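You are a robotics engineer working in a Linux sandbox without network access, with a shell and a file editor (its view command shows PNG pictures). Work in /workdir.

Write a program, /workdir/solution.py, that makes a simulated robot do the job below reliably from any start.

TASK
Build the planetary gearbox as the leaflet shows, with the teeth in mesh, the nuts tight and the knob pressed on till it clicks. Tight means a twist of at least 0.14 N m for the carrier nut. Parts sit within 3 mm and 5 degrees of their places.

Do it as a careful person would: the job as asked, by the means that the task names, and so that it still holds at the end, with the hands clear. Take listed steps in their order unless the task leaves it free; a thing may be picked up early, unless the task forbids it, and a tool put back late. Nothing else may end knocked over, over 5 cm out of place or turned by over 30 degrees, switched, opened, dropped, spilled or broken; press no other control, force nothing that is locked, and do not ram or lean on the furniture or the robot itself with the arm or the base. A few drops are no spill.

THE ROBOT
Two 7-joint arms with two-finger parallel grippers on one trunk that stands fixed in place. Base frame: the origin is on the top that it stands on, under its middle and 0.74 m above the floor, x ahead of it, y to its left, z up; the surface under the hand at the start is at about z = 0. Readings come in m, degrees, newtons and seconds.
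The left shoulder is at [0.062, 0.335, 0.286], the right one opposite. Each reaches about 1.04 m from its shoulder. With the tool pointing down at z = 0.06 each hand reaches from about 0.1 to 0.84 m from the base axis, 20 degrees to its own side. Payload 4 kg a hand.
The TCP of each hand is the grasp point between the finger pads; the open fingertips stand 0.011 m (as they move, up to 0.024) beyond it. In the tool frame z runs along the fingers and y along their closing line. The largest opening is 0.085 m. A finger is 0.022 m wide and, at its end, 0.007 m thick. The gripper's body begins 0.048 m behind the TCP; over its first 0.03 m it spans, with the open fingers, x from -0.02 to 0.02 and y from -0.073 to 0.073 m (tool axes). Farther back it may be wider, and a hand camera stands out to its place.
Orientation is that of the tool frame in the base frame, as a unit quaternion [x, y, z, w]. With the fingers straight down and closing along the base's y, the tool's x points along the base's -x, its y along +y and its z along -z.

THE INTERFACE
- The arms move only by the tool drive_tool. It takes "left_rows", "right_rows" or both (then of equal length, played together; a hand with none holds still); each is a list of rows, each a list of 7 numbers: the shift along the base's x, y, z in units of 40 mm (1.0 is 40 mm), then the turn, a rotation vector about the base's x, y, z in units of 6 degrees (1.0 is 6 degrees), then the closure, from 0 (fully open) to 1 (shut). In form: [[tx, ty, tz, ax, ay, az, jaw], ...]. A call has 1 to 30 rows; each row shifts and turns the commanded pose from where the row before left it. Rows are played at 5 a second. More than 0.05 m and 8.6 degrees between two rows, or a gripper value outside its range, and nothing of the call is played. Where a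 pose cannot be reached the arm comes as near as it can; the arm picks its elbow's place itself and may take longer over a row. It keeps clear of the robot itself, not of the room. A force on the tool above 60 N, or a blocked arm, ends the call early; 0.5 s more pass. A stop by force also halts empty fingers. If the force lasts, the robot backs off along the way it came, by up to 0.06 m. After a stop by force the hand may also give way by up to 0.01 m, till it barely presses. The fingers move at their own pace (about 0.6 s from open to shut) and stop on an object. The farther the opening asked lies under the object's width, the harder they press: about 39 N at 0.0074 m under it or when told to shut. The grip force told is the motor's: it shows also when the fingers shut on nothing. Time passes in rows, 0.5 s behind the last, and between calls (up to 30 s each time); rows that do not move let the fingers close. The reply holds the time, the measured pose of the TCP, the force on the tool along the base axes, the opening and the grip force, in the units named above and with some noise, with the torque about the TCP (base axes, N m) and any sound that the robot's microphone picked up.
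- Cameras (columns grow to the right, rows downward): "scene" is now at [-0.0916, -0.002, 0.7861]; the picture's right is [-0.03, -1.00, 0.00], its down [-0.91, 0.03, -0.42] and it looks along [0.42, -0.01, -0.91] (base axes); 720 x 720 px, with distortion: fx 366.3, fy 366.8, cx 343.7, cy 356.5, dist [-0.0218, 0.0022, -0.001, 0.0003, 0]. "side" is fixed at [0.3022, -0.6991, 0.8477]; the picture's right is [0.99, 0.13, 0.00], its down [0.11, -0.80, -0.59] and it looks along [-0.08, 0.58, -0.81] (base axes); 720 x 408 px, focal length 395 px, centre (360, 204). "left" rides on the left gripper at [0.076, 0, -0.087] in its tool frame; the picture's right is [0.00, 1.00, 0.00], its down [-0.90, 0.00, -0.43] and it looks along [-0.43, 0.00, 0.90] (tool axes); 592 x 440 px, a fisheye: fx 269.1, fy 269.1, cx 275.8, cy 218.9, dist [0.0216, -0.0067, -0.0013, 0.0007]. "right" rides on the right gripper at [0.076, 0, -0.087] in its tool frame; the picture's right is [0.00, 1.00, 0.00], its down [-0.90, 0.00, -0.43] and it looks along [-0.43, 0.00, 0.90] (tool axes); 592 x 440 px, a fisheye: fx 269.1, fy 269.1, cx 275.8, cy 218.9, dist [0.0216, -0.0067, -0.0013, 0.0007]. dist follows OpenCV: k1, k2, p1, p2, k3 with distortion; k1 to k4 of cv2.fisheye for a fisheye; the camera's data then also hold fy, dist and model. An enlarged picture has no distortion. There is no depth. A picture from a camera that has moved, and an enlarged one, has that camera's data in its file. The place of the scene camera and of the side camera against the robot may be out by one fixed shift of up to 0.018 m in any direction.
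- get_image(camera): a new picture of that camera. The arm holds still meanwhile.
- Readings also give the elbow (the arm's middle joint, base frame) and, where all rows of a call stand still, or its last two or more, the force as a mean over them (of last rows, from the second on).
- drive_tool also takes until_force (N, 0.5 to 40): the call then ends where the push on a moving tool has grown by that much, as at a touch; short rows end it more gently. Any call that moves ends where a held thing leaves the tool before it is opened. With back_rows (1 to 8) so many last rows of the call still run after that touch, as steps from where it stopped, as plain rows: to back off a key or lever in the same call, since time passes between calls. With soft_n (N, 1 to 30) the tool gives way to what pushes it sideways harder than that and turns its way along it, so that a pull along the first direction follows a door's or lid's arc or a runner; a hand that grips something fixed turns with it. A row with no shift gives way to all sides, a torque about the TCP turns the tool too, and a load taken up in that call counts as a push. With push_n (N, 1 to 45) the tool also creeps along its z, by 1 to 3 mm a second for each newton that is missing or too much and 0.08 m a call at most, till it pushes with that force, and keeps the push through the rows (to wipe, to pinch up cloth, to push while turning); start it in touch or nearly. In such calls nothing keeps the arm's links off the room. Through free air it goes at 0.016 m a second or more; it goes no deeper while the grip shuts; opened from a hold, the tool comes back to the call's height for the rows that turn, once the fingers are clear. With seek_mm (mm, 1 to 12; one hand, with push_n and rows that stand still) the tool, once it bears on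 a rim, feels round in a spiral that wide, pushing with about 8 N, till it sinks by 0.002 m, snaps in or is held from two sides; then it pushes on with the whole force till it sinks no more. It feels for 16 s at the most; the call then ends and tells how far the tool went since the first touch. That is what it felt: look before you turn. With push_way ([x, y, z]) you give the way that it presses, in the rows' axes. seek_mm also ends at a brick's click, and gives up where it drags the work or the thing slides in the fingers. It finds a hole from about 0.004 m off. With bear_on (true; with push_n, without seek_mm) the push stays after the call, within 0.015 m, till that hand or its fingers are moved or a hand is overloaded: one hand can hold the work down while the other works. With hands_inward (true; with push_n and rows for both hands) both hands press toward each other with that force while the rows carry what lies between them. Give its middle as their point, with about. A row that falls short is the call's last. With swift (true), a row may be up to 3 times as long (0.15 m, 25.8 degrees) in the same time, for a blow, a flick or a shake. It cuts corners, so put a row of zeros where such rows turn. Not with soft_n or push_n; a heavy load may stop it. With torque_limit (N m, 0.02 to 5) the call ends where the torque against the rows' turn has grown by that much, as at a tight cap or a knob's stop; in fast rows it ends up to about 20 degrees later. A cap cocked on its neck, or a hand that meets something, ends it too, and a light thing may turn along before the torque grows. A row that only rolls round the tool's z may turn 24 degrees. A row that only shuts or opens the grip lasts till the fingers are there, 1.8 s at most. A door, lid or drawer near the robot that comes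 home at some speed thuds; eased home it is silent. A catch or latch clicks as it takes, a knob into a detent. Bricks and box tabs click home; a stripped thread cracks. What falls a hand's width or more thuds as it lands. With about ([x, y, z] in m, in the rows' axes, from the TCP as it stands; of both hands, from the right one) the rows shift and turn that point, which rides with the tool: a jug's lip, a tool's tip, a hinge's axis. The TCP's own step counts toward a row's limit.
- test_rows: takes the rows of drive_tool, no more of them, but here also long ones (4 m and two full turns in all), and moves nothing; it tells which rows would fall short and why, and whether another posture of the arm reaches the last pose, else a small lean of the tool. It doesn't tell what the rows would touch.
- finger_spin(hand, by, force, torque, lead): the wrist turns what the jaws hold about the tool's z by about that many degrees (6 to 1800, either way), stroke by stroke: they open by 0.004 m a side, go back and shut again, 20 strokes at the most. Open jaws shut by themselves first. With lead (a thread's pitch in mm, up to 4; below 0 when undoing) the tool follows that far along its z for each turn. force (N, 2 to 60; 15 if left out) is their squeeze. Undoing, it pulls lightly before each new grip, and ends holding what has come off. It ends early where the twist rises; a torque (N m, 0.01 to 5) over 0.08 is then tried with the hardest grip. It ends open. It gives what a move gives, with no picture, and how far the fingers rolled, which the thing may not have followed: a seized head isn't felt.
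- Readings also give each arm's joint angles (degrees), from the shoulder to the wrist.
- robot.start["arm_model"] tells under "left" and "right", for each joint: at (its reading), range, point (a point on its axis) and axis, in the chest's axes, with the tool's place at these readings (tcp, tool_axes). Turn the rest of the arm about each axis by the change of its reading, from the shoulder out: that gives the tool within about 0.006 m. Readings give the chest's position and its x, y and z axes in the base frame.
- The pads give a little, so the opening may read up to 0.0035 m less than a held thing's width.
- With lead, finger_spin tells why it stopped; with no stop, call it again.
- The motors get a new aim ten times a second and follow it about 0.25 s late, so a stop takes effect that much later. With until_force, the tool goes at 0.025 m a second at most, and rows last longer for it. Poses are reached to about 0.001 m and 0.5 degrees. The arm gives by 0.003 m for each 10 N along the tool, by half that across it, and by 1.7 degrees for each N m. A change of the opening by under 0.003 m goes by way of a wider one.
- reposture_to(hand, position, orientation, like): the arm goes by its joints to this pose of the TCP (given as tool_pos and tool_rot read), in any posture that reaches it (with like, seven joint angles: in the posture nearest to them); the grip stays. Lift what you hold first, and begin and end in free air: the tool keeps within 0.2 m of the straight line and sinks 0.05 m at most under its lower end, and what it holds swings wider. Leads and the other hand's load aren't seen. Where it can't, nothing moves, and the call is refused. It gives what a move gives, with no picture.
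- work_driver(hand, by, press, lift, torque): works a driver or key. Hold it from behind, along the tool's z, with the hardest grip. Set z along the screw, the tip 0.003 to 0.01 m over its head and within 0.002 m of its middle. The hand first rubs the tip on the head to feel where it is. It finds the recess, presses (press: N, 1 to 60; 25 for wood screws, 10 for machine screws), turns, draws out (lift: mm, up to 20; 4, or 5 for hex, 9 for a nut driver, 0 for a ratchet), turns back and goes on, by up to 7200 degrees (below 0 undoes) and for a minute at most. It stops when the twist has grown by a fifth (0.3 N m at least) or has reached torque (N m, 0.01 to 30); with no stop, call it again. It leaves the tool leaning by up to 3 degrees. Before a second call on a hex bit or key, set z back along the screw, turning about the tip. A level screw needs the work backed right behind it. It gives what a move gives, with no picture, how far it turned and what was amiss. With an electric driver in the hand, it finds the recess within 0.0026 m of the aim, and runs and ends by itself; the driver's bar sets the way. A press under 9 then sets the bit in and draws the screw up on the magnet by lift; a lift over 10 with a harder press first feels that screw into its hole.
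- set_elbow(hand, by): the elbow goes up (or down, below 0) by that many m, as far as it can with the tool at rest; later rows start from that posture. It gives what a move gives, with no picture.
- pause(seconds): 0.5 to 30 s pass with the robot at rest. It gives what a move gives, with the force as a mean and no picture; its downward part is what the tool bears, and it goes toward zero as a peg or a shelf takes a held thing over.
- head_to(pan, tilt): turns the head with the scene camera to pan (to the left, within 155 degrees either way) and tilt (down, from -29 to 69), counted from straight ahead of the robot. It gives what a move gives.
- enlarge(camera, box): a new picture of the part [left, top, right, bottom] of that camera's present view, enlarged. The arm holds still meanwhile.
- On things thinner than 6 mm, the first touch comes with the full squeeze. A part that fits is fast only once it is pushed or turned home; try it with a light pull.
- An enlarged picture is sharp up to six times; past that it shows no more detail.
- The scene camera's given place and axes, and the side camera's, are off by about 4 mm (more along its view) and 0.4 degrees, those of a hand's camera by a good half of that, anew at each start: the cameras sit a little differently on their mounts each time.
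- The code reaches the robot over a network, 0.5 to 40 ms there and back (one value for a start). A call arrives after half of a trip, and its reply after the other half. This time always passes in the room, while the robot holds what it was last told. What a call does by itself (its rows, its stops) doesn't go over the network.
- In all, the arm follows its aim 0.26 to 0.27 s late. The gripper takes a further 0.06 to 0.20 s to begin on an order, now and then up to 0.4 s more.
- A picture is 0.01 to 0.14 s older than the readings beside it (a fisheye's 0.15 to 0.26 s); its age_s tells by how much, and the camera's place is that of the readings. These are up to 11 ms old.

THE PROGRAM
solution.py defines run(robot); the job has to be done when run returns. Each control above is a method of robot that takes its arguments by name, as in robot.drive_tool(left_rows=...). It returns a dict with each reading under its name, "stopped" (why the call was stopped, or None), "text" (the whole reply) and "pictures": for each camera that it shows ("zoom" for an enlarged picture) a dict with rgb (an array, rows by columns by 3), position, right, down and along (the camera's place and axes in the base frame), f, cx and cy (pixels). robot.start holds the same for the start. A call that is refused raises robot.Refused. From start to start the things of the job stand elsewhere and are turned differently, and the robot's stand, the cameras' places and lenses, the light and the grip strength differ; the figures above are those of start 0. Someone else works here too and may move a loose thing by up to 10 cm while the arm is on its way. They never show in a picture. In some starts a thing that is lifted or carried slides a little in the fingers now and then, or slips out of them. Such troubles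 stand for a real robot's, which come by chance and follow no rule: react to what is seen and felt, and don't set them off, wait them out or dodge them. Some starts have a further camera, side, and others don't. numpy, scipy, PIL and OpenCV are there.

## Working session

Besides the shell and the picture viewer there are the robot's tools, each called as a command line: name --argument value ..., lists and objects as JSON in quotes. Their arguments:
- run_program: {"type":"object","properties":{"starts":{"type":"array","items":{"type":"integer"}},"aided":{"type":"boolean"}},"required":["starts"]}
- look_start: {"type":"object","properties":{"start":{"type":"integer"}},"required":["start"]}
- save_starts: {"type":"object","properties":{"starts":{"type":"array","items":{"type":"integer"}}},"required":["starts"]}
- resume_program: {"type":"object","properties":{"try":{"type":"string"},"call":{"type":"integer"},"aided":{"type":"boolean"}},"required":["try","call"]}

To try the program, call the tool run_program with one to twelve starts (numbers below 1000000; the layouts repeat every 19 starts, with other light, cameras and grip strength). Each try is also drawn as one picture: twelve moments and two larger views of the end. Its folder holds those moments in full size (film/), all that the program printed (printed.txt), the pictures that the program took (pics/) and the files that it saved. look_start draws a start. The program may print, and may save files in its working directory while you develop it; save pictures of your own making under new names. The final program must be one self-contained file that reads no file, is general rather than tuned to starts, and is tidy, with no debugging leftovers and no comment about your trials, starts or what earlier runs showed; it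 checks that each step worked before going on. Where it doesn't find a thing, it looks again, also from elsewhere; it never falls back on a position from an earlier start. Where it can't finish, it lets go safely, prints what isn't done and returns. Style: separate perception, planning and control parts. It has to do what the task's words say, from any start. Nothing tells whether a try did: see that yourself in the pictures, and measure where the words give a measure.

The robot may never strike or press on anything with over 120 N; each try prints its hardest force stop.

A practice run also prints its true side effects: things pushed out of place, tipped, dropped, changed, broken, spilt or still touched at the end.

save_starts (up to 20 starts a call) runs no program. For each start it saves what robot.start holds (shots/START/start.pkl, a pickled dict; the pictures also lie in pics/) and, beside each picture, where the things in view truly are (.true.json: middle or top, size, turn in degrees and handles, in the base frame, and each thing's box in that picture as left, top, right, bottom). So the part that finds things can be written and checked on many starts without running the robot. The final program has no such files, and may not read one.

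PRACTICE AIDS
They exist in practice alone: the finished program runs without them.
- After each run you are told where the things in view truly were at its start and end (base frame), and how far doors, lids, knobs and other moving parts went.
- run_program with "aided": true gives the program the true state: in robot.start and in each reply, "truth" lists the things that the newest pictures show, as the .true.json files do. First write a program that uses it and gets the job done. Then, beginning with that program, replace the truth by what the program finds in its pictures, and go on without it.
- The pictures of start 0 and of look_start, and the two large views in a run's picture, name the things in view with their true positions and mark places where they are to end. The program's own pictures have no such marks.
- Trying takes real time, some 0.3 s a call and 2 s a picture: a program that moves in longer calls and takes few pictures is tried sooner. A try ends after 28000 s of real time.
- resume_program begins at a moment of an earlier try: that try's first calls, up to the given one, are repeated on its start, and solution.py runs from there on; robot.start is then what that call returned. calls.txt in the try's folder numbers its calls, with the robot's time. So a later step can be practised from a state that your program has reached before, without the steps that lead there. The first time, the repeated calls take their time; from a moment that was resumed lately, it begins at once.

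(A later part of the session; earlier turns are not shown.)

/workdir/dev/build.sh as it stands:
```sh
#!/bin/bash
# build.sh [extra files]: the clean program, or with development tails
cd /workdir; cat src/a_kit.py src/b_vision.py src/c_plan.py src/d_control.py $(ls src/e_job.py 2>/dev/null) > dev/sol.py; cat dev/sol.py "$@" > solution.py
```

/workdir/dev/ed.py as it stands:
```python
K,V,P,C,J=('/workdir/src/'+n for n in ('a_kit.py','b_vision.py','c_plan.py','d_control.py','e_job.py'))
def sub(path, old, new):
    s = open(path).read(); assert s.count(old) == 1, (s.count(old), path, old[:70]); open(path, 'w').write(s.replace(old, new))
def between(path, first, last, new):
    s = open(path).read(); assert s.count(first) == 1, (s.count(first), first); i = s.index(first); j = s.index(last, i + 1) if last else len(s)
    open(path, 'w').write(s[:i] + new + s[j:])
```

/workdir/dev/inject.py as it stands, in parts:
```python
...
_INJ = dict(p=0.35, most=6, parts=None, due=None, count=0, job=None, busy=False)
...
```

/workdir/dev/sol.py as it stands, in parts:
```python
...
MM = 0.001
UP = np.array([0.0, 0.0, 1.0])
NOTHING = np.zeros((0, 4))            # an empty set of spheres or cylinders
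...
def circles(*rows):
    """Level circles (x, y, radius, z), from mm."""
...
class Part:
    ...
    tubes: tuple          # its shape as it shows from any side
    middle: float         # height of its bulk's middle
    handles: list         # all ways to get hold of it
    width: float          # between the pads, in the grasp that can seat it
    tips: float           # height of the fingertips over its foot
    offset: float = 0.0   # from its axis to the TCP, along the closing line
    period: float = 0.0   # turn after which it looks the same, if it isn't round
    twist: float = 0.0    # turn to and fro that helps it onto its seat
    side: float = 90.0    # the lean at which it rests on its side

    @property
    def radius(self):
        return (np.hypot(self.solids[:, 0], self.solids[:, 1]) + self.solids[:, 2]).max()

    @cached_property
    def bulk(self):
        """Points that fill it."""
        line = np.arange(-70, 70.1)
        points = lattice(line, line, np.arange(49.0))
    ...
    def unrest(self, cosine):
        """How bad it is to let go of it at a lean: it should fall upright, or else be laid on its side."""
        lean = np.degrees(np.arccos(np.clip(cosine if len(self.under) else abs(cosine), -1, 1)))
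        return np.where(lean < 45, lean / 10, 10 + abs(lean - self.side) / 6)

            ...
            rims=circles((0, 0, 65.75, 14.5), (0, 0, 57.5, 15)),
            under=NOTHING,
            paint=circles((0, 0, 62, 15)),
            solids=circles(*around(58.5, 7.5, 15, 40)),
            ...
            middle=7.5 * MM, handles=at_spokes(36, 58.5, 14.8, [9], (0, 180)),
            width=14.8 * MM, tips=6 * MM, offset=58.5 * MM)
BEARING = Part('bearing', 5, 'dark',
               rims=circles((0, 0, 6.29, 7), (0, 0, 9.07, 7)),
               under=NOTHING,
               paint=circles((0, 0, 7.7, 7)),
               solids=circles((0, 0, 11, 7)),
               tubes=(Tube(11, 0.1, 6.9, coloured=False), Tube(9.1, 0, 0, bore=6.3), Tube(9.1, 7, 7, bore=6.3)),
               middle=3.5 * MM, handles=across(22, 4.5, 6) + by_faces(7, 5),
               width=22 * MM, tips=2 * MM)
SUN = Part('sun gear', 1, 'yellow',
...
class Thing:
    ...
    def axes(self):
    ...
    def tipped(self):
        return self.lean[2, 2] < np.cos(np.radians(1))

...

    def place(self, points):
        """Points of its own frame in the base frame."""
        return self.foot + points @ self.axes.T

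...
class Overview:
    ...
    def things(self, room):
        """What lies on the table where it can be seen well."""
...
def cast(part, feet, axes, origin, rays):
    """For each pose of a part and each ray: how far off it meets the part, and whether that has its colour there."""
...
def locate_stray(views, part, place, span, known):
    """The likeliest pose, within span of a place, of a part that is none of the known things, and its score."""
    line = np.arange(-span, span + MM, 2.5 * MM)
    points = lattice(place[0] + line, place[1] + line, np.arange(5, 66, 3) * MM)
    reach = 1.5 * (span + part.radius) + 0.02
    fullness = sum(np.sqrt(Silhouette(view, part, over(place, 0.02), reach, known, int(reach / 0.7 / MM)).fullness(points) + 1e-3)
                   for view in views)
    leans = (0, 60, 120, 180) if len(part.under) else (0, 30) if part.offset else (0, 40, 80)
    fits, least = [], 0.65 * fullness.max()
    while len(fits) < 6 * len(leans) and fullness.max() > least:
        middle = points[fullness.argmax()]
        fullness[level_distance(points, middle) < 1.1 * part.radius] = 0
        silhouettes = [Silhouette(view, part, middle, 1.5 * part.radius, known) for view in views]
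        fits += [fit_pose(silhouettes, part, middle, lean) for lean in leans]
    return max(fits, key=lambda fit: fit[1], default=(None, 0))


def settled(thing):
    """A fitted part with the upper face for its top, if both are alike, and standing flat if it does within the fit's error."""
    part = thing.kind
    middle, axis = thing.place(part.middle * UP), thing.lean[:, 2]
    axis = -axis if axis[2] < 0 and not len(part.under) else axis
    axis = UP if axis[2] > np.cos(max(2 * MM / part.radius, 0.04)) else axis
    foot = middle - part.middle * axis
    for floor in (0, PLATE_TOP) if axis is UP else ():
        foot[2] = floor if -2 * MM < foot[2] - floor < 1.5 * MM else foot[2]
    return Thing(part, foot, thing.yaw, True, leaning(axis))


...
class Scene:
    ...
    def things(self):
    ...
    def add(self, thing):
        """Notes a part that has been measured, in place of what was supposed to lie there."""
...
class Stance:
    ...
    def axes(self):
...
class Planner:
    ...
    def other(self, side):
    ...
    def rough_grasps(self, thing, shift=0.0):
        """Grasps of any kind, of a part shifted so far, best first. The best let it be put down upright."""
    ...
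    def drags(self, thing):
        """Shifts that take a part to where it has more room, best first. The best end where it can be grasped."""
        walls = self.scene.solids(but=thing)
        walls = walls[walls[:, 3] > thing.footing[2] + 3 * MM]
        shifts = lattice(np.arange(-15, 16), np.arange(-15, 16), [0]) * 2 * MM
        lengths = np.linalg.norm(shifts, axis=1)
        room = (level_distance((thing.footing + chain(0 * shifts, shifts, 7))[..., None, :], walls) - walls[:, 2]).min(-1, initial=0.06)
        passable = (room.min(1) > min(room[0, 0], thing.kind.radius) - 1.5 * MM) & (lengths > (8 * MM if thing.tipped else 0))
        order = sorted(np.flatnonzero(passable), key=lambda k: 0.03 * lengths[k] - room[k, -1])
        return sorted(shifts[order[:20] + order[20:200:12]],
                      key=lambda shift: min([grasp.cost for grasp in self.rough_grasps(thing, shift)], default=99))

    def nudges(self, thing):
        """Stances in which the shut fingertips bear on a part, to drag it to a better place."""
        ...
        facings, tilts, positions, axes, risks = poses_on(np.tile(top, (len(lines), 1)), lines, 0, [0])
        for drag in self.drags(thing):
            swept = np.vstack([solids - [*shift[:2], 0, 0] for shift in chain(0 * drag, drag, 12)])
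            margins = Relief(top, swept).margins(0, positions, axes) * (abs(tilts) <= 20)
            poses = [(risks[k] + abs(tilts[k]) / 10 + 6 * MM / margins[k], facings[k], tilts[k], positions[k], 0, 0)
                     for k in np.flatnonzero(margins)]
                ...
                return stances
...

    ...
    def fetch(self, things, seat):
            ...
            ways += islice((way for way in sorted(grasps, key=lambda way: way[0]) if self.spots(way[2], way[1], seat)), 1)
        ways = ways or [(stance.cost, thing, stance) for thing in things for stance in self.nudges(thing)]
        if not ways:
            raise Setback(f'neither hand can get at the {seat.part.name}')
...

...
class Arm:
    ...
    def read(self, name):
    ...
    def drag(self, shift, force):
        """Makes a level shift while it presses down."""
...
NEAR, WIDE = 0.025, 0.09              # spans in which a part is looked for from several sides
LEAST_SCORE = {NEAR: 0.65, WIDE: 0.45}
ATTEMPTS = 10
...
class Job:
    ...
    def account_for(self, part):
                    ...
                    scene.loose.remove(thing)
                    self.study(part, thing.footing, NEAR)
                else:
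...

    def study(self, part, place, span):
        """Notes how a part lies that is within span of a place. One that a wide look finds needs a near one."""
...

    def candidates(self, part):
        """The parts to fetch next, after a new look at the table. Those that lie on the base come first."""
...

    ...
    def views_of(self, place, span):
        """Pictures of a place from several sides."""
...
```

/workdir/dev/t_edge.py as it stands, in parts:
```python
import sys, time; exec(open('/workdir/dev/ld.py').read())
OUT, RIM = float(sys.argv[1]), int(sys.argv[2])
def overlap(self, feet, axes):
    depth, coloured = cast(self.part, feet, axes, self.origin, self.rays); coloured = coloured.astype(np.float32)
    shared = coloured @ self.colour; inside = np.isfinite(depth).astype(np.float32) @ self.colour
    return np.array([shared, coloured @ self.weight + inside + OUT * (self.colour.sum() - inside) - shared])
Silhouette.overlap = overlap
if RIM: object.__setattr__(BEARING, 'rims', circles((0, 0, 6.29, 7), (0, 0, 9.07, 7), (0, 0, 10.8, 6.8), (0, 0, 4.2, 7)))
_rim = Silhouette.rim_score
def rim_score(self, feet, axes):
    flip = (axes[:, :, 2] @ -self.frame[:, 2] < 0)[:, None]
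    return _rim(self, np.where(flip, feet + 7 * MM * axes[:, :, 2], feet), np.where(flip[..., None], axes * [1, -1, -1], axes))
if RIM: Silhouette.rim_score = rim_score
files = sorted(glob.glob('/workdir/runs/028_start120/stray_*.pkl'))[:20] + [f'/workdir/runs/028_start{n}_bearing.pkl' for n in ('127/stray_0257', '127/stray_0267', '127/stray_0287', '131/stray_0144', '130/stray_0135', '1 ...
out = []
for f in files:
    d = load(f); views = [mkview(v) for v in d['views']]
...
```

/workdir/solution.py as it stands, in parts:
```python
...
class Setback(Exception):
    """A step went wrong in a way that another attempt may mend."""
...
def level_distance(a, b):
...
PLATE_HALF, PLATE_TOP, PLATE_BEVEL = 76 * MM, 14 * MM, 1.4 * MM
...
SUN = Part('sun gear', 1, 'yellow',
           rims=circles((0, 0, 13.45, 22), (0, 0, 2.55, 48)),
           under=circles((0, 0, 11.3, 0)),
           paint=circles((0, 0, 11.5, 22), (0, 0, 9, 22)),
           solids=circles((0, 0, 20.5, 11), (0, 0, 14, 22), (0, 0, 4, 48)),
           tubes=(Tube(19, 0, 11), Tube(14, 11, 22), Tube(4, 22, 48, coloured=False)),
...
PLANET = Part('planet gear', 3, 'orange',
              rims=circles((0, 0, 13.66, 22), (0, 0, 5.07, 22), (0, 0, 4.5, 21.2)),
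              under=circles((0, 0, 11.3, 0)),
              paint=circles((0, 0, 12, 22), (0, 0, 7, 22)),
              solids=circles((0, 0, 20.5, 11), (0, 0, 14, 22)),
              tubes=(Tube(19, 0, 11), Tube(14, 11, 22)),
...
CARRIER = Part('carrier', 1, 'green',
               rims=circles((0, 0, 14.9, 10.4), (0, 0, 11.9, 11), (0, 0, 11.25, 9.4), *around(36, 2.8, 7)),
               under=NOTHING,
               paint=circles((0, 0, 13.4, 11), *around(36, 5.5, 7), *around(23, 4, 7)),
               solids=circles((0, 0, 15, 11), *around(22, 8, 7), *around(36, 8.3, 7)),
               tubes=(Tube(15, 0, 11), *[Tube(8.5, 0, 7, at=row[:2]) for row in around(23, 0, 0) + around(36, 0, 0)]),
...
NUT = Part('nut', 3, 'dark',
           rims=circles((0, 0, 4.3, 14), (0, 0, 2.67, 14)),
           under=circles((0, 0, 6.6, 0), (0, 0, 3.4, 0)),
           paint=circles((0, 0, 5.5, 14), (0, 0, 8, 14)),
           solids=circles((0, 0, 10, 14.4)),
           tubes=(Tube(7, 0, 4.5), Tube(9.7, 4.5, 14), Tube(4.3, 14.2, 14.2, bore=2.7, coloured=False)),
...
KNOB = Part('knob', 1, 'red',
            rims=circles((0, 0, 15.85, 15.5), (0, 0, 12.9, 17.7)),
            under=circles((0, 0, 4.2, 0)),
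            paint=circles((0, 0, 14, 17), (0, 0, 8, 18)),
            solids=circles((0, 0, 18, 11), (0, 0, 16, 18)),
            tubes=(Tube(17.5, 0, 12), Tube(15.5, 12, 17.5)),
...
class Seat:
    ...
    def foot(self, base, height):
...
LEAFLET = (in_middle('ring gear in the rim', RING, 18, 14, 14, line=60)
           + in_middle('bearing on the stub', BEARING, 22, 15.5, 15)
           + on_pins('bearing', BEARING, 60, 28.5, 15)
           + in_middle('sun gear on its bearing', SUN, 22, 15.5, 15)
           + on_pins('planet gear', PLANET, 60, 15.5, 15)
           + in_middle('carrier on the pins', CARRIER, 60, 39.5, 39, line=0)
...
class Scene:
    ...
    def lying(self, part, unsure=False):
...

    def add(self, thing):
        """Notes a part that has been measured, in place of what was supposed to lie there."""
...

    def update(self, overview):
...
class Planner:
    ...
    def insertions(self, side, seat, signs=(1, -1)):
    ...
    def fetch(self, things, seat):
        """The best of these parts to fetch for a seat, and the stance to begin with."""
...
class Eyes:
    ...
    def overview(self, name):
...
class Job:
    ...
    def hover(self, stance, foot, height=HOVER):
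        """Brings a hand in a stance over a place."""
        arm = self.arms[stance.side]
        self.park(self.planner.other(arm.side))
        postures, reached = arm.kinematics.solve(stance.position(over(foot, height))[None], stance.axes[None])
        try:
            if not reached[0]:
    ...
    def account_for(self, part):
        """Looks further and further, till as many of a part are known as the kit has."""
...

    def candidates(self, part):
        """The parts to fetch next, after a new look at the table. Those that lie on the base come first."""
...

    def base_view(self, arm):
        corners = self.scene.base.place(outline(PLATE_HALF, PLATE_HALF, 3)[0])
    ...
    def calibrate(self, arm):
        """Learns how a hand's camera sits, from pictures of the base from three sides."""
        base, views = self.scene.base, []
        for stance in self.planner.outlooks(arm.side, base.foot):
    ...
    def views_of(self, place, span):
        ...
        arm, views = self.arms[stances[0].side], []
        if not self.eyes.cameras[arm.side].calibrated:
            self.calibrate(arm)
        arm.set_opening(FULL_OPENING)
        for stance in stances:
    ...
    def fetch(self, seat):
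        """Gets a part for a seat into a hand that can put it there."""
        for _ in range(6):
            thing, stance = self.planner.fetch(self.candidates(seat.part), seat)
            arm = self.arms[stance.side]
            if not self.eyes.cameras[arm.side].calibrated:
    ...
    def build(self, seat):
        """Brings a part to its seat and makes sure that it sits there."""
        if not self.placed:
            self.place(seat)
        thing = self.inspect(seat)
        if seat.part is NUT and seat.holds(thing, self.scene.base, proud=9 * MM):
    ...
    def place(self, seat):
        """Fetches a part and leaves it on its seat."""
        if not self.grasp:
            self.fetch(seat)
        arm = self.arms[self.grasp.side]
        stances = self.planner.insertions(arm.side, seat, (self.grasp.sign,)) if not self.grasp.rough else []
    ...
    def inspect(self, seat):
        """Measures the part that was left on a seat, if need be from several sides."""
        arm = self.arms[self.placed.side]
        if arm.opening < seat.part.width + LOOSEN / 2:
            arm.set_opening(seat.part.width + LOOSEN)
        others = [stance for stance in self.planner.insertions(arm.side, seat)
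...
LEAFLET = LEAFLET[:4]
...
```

```bash
cd /workdir; grep -A14 "did not close" runs/031_start144/log.txt | cut -c1-200 | grep -v "^  #.*\(enlarge\|get_image\)"; grep -B7 "held thing left the tool; the" runs/031_start141/log.txt | cut -c1-200 | head -12; grep -A8 "hover ring gear .* rough" runs/031_start140/log.txt | cut -c1-180 | head -10; grep -n "^3[0-3] " runs/031_start144/calls.txt | cut -c1-250
```

```text
PRINT Trying again: the fingers did not close on the ring gear
== ring gear in the rim t85.4
  SCENE bas(321,205) rac(322,-7) bea(338,-94) bea(330,-50) bea(322,-7) bea(314,36) bea(306,80) rin(228,447)~ sun(138,226) pla(369,377) pla(460,286) pla(520,502) car(469,92) kno(413,-13) nut(85,700)? n
 hover nut left f-126 t0 s1 c1.6 at [321.0, 205.0, 0.0]
  #36 t90.2 repost r n1 d[0.0, 0.0, 0.0] r0  p[514.1, 30.7, 244.8] w26.8 F[0.6, -0.2, -0.4] q[38, 40, 0, 60, 0, 80, -18]
  #37 t93.4 repost r n1 d[0.0, 0.0, 0.0] r0  p[297.6, -329.9, 603.7] w26.8 F[0.2, 0.0, 0.8] q[0, -15, 0, 65, 0, 110, 0]
  #38 t99.2 repost l n1 d[0.0, 0.0, 0.0] r0  p[320.3, 205.6, 115.3] w85.1 F[-0.4, -0.2, 0.4] q[24, 16, -2, 131, 1, 33, 99]
 hover nut left f-26 t0 s1 c1.0 at [321.0, 205.0, 0.0]
  #41 t106.0 repost l n1 d[0.0, 0.0, 0.0] r0  p[321.3, 205.0, 115.9] w85.1 F[0.1, 0.0, -1.7] q[25, 16, 0, 131, 0, 33, 0]
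 hover nut left f74 t0 s1 c1.6 at [321.0, 205.0, 0.0]
  #44 t112.7 repost l n1 d[0.0, 0.0, 0.0] r0  p[320.6, 205.3, 115.4] w85.1 F[0.6, -0.1, -0.3] q[28, 16, 3, 131, -1, 32, -98]
  BASE 1 ((12, 6, 3),) ([268.93, 9.28], 344.99, 'moved', [-1.73, 1.25], -0.0) 
  BASE 3 ((8, 4, 2, 1.5),) ([270.53, 8.62], 344.9, 'moved', [1.6, -0.67], -0.09) ('cam', [-0.94, 0.95, 0.92, -0.32, -1.25, -0.12])
  #105 t204.9 drive_ l n3 d[0.0, 0.0, 0.0] r0.0  p[270.4, 7.6, 116.3] w26.3 F[0.07, -0.22, 0.13] 
 hover bearing left f-76 t-10 s1 c10.4 rough w22+4 risk9.0 at [280.0, -18.0, 14.0]
  #106 t211.4 repost l n1 d[0.0, 0.0, 0.0] r0  p[280.9, -21.4, 112.1] w26.3 F[-0.5, -0.2, 0.6] q[59, 34, -2, 99, 5, 56, 13]
  #107 t212.5 drive_ l n3 d[0.1, -0.0, -21.2] r0.0  p[279.7, -20.7, 90.6] w26.3 F[0.3, 1.3, -0.3] 
  #108 t215.7 drive_ l n13 d[0.0, 0.0, -50.0] r0.0 {'until_force': 8} p[279.9, -22.1, 41.8] w26.3 F[0.2, -0.3, -0.6] 
  #109 t216.9 drive_ l n3 d[0.0, 0.0, 0.0] r0.0  p[281.3, -25.1, 46.3] w6.7 F[0.27, 0.18, 3.64]  stopped in row 3 (left hand): the held thing left the tool; the commanded pose is now the measured one
  #110 t218.2 drive_ l n3 d[0.0, 0.0, 0.0] r0.0  p[281.3, -25.1, 46.2] w26.1 F[0.16, -0.01, 0.02] 
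  #111 t220.4 drive_ l n8 d[0.0, 0.0, 62.1] r0.0  p[281.0, -24.6, 108.9] w26.1 F[-0.8, -0.5, -0.8] 
PRINT Trying again: the left arm stopped: stopped in row 3 (left hand): the held thing left the tool; the commanded pose is now the measured one
 hover ring gear right f50 t10 s1 c4.0 rough w15+12 risk2.5 at [226.0, 433.0, 0.0]
  #32 t77.9 repost r n1 d[0.0, 0.0, 0.0] r0  p[268.5, 392.6, 112.6] w27.3 F[0.0, 0.0, 0.3] q[76, 68, 0, 26, 4, 76, -26]
  #34 enlarge {'camera': 'right', 'box': [101, 104, 317, 320]}
  FIT ring span 0.022 guess [226.2, 433.1, 0.0] -> ([2.22, -4.27, -0.02], 'yaw', -0.0, 'lean', [0.0, -0.0, 0.0]) 0.79 0.1s
    TRUE [1.8, -4.1] z [0.0, 15.0] tilt 0 yaw -88.0
  #35 t85.9 drive_ r n5 d[8.4, 3.6, -35.1] r10.0  p[277.6, 396.3, 77.4] w27.3 F[0.3, 0.9, -0.1] 
  #36 t89.0 drive_ r n13 d[0.0, 0.0, -50.0] r0.0 {'until_force': 8} p[277.1, 396.0, 27.5] w27.3 F[-0.4, -0.1, -0.1] 
  #37 t90.6 drive_ r n3 d[0.0, 0.0, 0.0] r0.0  p[277.7, 396.8, 29.0] w14.5 F[-0.19, -0.01, 1.06] 
  #38 t92.3 drive_ r n6 d[0.0, 0.0, 15.0] r0.0  p[276.8, 396.1, 43.0] w14.5 F[0.4, 0.7, -0.4] 
--
30:30 79.8 s drive_tool
31:31 81.3 s drive_tool
32:32 82.9 s drive_tool
33:33 85.4 s drive_tool
```

```bash
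cd /workdir; awk '/did not close/{f=1} f' runs/031_start144/log.txt | grep -E "STRAY|FIT ring|TRUE|hover ring|SCENE [^=]" | cut -c1-220 | head -8
```

```text
  SCENE bas(321,205) rac(322,-7) bea(338,-94) bea(330,-50) bea(322,-7) bea(314,36) bea(306,80) rin(228,447)~ sun(138,226) pla(369,377) pla(460,286) pla(520,502) car(469,92) kno(413,-13) nut(85,700)? nut(220,-138) nut(398
  STRAY ring span 0.025 at [228.0, 447.0] score 1.08 ([265.0, 504.0, 8.0], 'tilt', 0, 'footz', 0.0) TRUE ([264.0, 504.0, 8.0], 0, 0.0) cpu 1
 hover ring gear left f105 t0 s1 c1.8 at [265.0, 504.0, 0.0]
  FIT ring span 0.022 guess [264.9, 504.0, 0.0] -> ([-0.35, 0.1, -0.15], 'yaw', 0.0, 'lean', [0.0, -0.0, 0.0]) 0.65 0.1s
    TRUE [-0.9, -0.0] z [0.0, 15.0] tilt 0 yaw -150.0
 hover ring gear left f365 t0 s1 c1.4 at [320.0, 205.0, 14.0]
  FIT ring span 0.005 guess [320.4, 204.7, 84.7] -> ([0.69, 0.34, -1.05], 'yaw', 0.0, 'lean', [-0.1, 0.2, -0.0]) 0.71 0.1s
    TRUE [0.6, 0.3] z [-0.7, 14.3] tilt 0 yaw 111.0
```

```bash
cd /workdir; cat /tmp/edge.txt | tail -1 | cut -c1-420; cat > /tmp/e8.py <<'E'
exec(open('/workdir/dev/ed.py').read())
sub(K, "return self.lean[2, 2] < np.cos(np.radians(1))", "return bool(self.lean[2, 2] < np.cos(np.radians(1)))")
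sub(K, "    side: float = 90.0    # the lean at which it rests on its side\n", "    side: float = 90.0    # the lean at which it rests on its side\n    reversible: bool = False\n")
sub(K, "cosine if len(self.under) else abs(cosine)", "abs(cosine) if self.reversible else cosine")
sub(K, "width=14.8 * MM, tips=6 * MM, offset=58.5 * MM)", "width=14.8 * MM, tips=6 * MM, offset=58.5 * MM, reversible=True)")
sub(K, "               under=NOTHING,\n               paint=circles((0, 0, 7.7, 7)),", "               under=circles((0, 0, 6.29, 0), (0, 0, 9.07, 0)),\n               paint=circles((0, 0, 7.7, 7)),")
sub(K, "width=22 * MM, tips=2 * MM)", "width=22 * MM, tips=2 * MM, reversible=True)")
sub(V, "leans = (0, 60, 120, 180) if len(part.under) else (0, 30) if part.offset else (0, 40, 80)", "leans = (0, 30) if part.offset else (0, 40, 80) if part.reversible else (0, 60, 120, 180)")
sub(V, "axis[2] < 0 and not len(part.under)", "axis[2] < 0 and part.reversible")
between(V, "    def overlap(self, feet, axes):", "    def rim_score(", '''    def overlap(self, feet, axes):
        """For each pose, the area that model and picture share and that which either covers.

        Shadows look like a bearing's seal, so what lies beside a bearing counts for less.
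        """
        depth, coloured = cast(self.part, feet, axes, self.origin, self.rays)
        shared, inside = coloured @ self.colour, np.isfinite(depth) @ self.colour
        outside = (self.colour.sum() - inside) * (0.3 if self.part is BEARING else 1)
        return np.array([shared, coloured @ self.weight + inside + outside - shared])

''')
between(P, "        return sorted(shifts[order[:20]", "    def nudges(", '''        drags = [(min([grasp.cost for grasp in self.rough_grasps(thing, shift)], default=50), shift)
                 for shift in shifts[order[:20] + order[20:200:12]]]
        return sorted(drags, key=lambda drag: drag[0])

''')
sub(P, '''"""Shifts that take a part to where it has more room, best first. The best end where it can be grasped."""''',
       '''"""Shifts that take a part to where it has more room, each after the cost of grasping it there, best first."""''')
sub(P, "for drag in self.drags(thing):", "for cost, drag in self.drags(thing):")
sub(P, "[(risks[k] + abs(tilts[k]) / 10 + 6 * MM", "[(cost + risks[k] + abs(tilts[k]) / 10 + 6 * MM")
sub(P, "        ways = ways or [(stance.cost, thing, stance) for thing in things for stance in self.nudges(thing)]\n",
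'''        if min([way[0] for way in ways], default=99) > 13:
            ways += [(stance.cost - 1, thing, stance) for thing in things for stance in self.nudges(thing)]
''')
between(J, "    def study(self, part, place, span):", "    def candidates(", '''    def study(self, part, place, span, supposed=None):
        """Notes how a part lies that is within span of a place.

        One that shows only faintly, or from afar, counts once a second look has found it in the same pose.
        """
        views = self.views_of(place, span + part.radius + 0.005)
        thing, score = locate_stray(views, part, place, span, [thing for thing in self.scene.things() if not thing.unsure])
        if score > FAINT:
            thing.unsure = span == WIDE
            if thing.unsure or score > CLEAR or thing.agrees_with(supposed):
                self.scene.add(thing)

''')
sub(J, "self.study(part, thing.footing, NEAR)", "self.study(part, thing.footing, NEAR, thing)")
sub(J, "LEAST_SCORE = {NEAR: 0.65, WIDE: 0.45}", "FAINT, CLEAR = 0.45, 0.68             # scores of a pose's fit")
sub(K, "    def place(self, points):", '''    def agrees_with(self, other):
        """Whether both are measured, and have the same middle and the same axis."""
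        apart = np.linalg.norm(self.place(self.kind.middle * UP) - other.place(self.kind.middle * UP))
        return self.exact and other.exact and apart < 2.5 * MM and abs(self.axes[:, 2] @ other.axes[:, 2]) > np.cos(np.radians(15))

    def place(self, points):''')
E
python /tmp/e8.py; dev/build.sh; cd dev; python - <<'E'
s=open('t_edge.py').read()
i=s.index('OUT, RIM'); j=s.index('files = ')
open('t_edge2.py','w').write(s[:i]+s[j:].replace("for f in files:","for f in files[int(sys.argv[1])::2]:"))
E
(OMP_NUM_THREADS=1 python t_edge2.py 0 & OMP_NUM_THREADS=1 python t_edge2.py 1; wait)
```

```text
['0.3', '1'] N-0.40 N-0.46 N-0.33 W+0.43(e9,t60) W+0.60(e0,t89) N+0.52(e0,t88) W-0.51 W-0.56 W-0.50 W-0.52 N+0.54(e1,t90) W+0.41(e1,t85) W+0.67(e1,t87) N+0.53(e0,t88) N-0.62 N-0.10 W+0.55(e1,t89) N+0.53(e0,t89) W+0.62(e0,t89) N+0.55(e0,t89) W+0.85(e1,t56) N+0.70(e1,t56) N+0.72(e1,t56) N+0.92(e1,t24) N+0.89(e1,t0) N+0.96(e1,t0)
['1'] N-0.47 W+0.45(e0,t88) N+0.54(e0,t89) W-0.58 W-0.50 W+0.42(e1,t87) N+0.56(e0,t89) N-0.10 N+0.53(e0,t90) N+0.57(e1,t89) N+0.75(e1,t55) N+0.94(e1,t24) N+0.97(e1,t0)
['0'] N-0.41 N-0.35 W+0.63(e1,t89) W-0.50 W-0.50 N+0.52(e1,t90) W+0.70(e1,t89) N-0.65 W+0.57(e0,t89) W+0.63(e0,t90) W+0.91(e1,t56) N+0.77(e1,t55) N+0.93(e1,t0)
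```

```bash
cd /workdir; cat > /tmp/e9.py <<'E'
exec(open('/workdir/dev/ed.py').read())
sub(V, "    def add(self, thing):", '''    def seat_of(self, thing):
        """The free seat that a bearing has fallen onto, if any. There it stays, for the fingers can't get round it."""
        return next((seat for seat in LEAFLET if seat.part is thing.kind is BEARING and seat not in self.built
                     and np.linalg.norm(thing.foot - seat.foot(self.base, seat.height)) < 2 * MM), None)

    def add(self, thing):''')
between(J, "    def candidates(self, part):", "    def base_view(", '''    def candidates(self, seat):
        """The parts to fetch for a seat, after a new look at the table. Those that lie on the base come first."""
        self.scene.update(self.eyes.overview('scene'))
        self.account_for(seat.part)
        things = [thing for thing in self.scene.lying(seat.part) if self.scene.seat_of(thing) in (None, seat)]
        things = [thing for thing in things if level_distance(thing.foot, self.scene.base.foot) < PLATE_HALF] or things
        if not things:
            raise Setback(f'no {seat.part.name} is to be seen')
        return [thing for thing in things if thing.doubt == min(other.doubt for other in things)]

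''')
sub(J, '''        """Gets a part for a seat into a hand that can put it there."""
        for _ in range(6):
            thing, stance = self.planner.fetch(self.candidates(seat.part), seat)
''', '''        """Gets a part for a seat into a hand that can put it there, unless one has fallen onto it."""
        for _ in range(6):
            things = self.candidates(seat)
            stances = [stance for side in self.arms for stance in self.planner.insertions(side, seat)]
            if stances and self.scene.seat_of(things[0]):
                self.scene.loose.remove(things[0])
                self.placed = min(stances, key=lambda stance: stance.cost)
                return
            thing, stance = self.planner.fetch(things, seat)
''')
sub(J, '''        if not self.placed:
            self.place(seat)
''', '''        if not self.placed and not self.grasp:
            self.fetch(seat)
        if self.grasp:
            self.place(seat)
''')
sub(J, '''        """Fetches a part and leaves it on its seat."""
        if not self.grasp:
            self.fetch(seat)
''', '''        """Leaves the held part on its seat."""
''')
sub(J, '''            arm = self.arms[stance.side]
            if not self.eyes.cameras[arm.side].calibrated:
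                self.calibrate(arm)
            if stance.drag''', '''            arm = self.arms[stance.side]
            self.calibrate(arm)
            if stance.drag''')
sub(J, '''        if not self.eyes.cameras[arm.side].calibrated:
            self.calibrate(arm)
''', "        self.calibrate(arm)\n")
sub(J, '''from three sides."""
        base, views''', '''from three sides, unless that is known."""
        if self.eyes.cameras[arm.side].calibrated:
            return
        base, views''')
sub(J, '''        arm = self.arms[self.placed.side]
        if arm.opening < seat.part.width''', '''        arm = self.arms[self.placed.side]
        self.calibrate(arm)
        if arm.opening < seat.part.width''')
E
python /tmp/e9.py; rm -rf src_029; cp -r src src_032
cat > /tmp/tail.py <<'E'

_INJ.update(p=.4, most=3, parts=[SUN, PLANET, CARRIER, NUT, KNOB], w=[.03,.07,.8,.1])
PATIENCE = 2900
E
dev/build.sh dev/trace.py dev/inject.py /tmp/tail.py; python -c "
import ast;ast.parse(open('/workdir/solution.py').read())"
```

```text
(no output)
```

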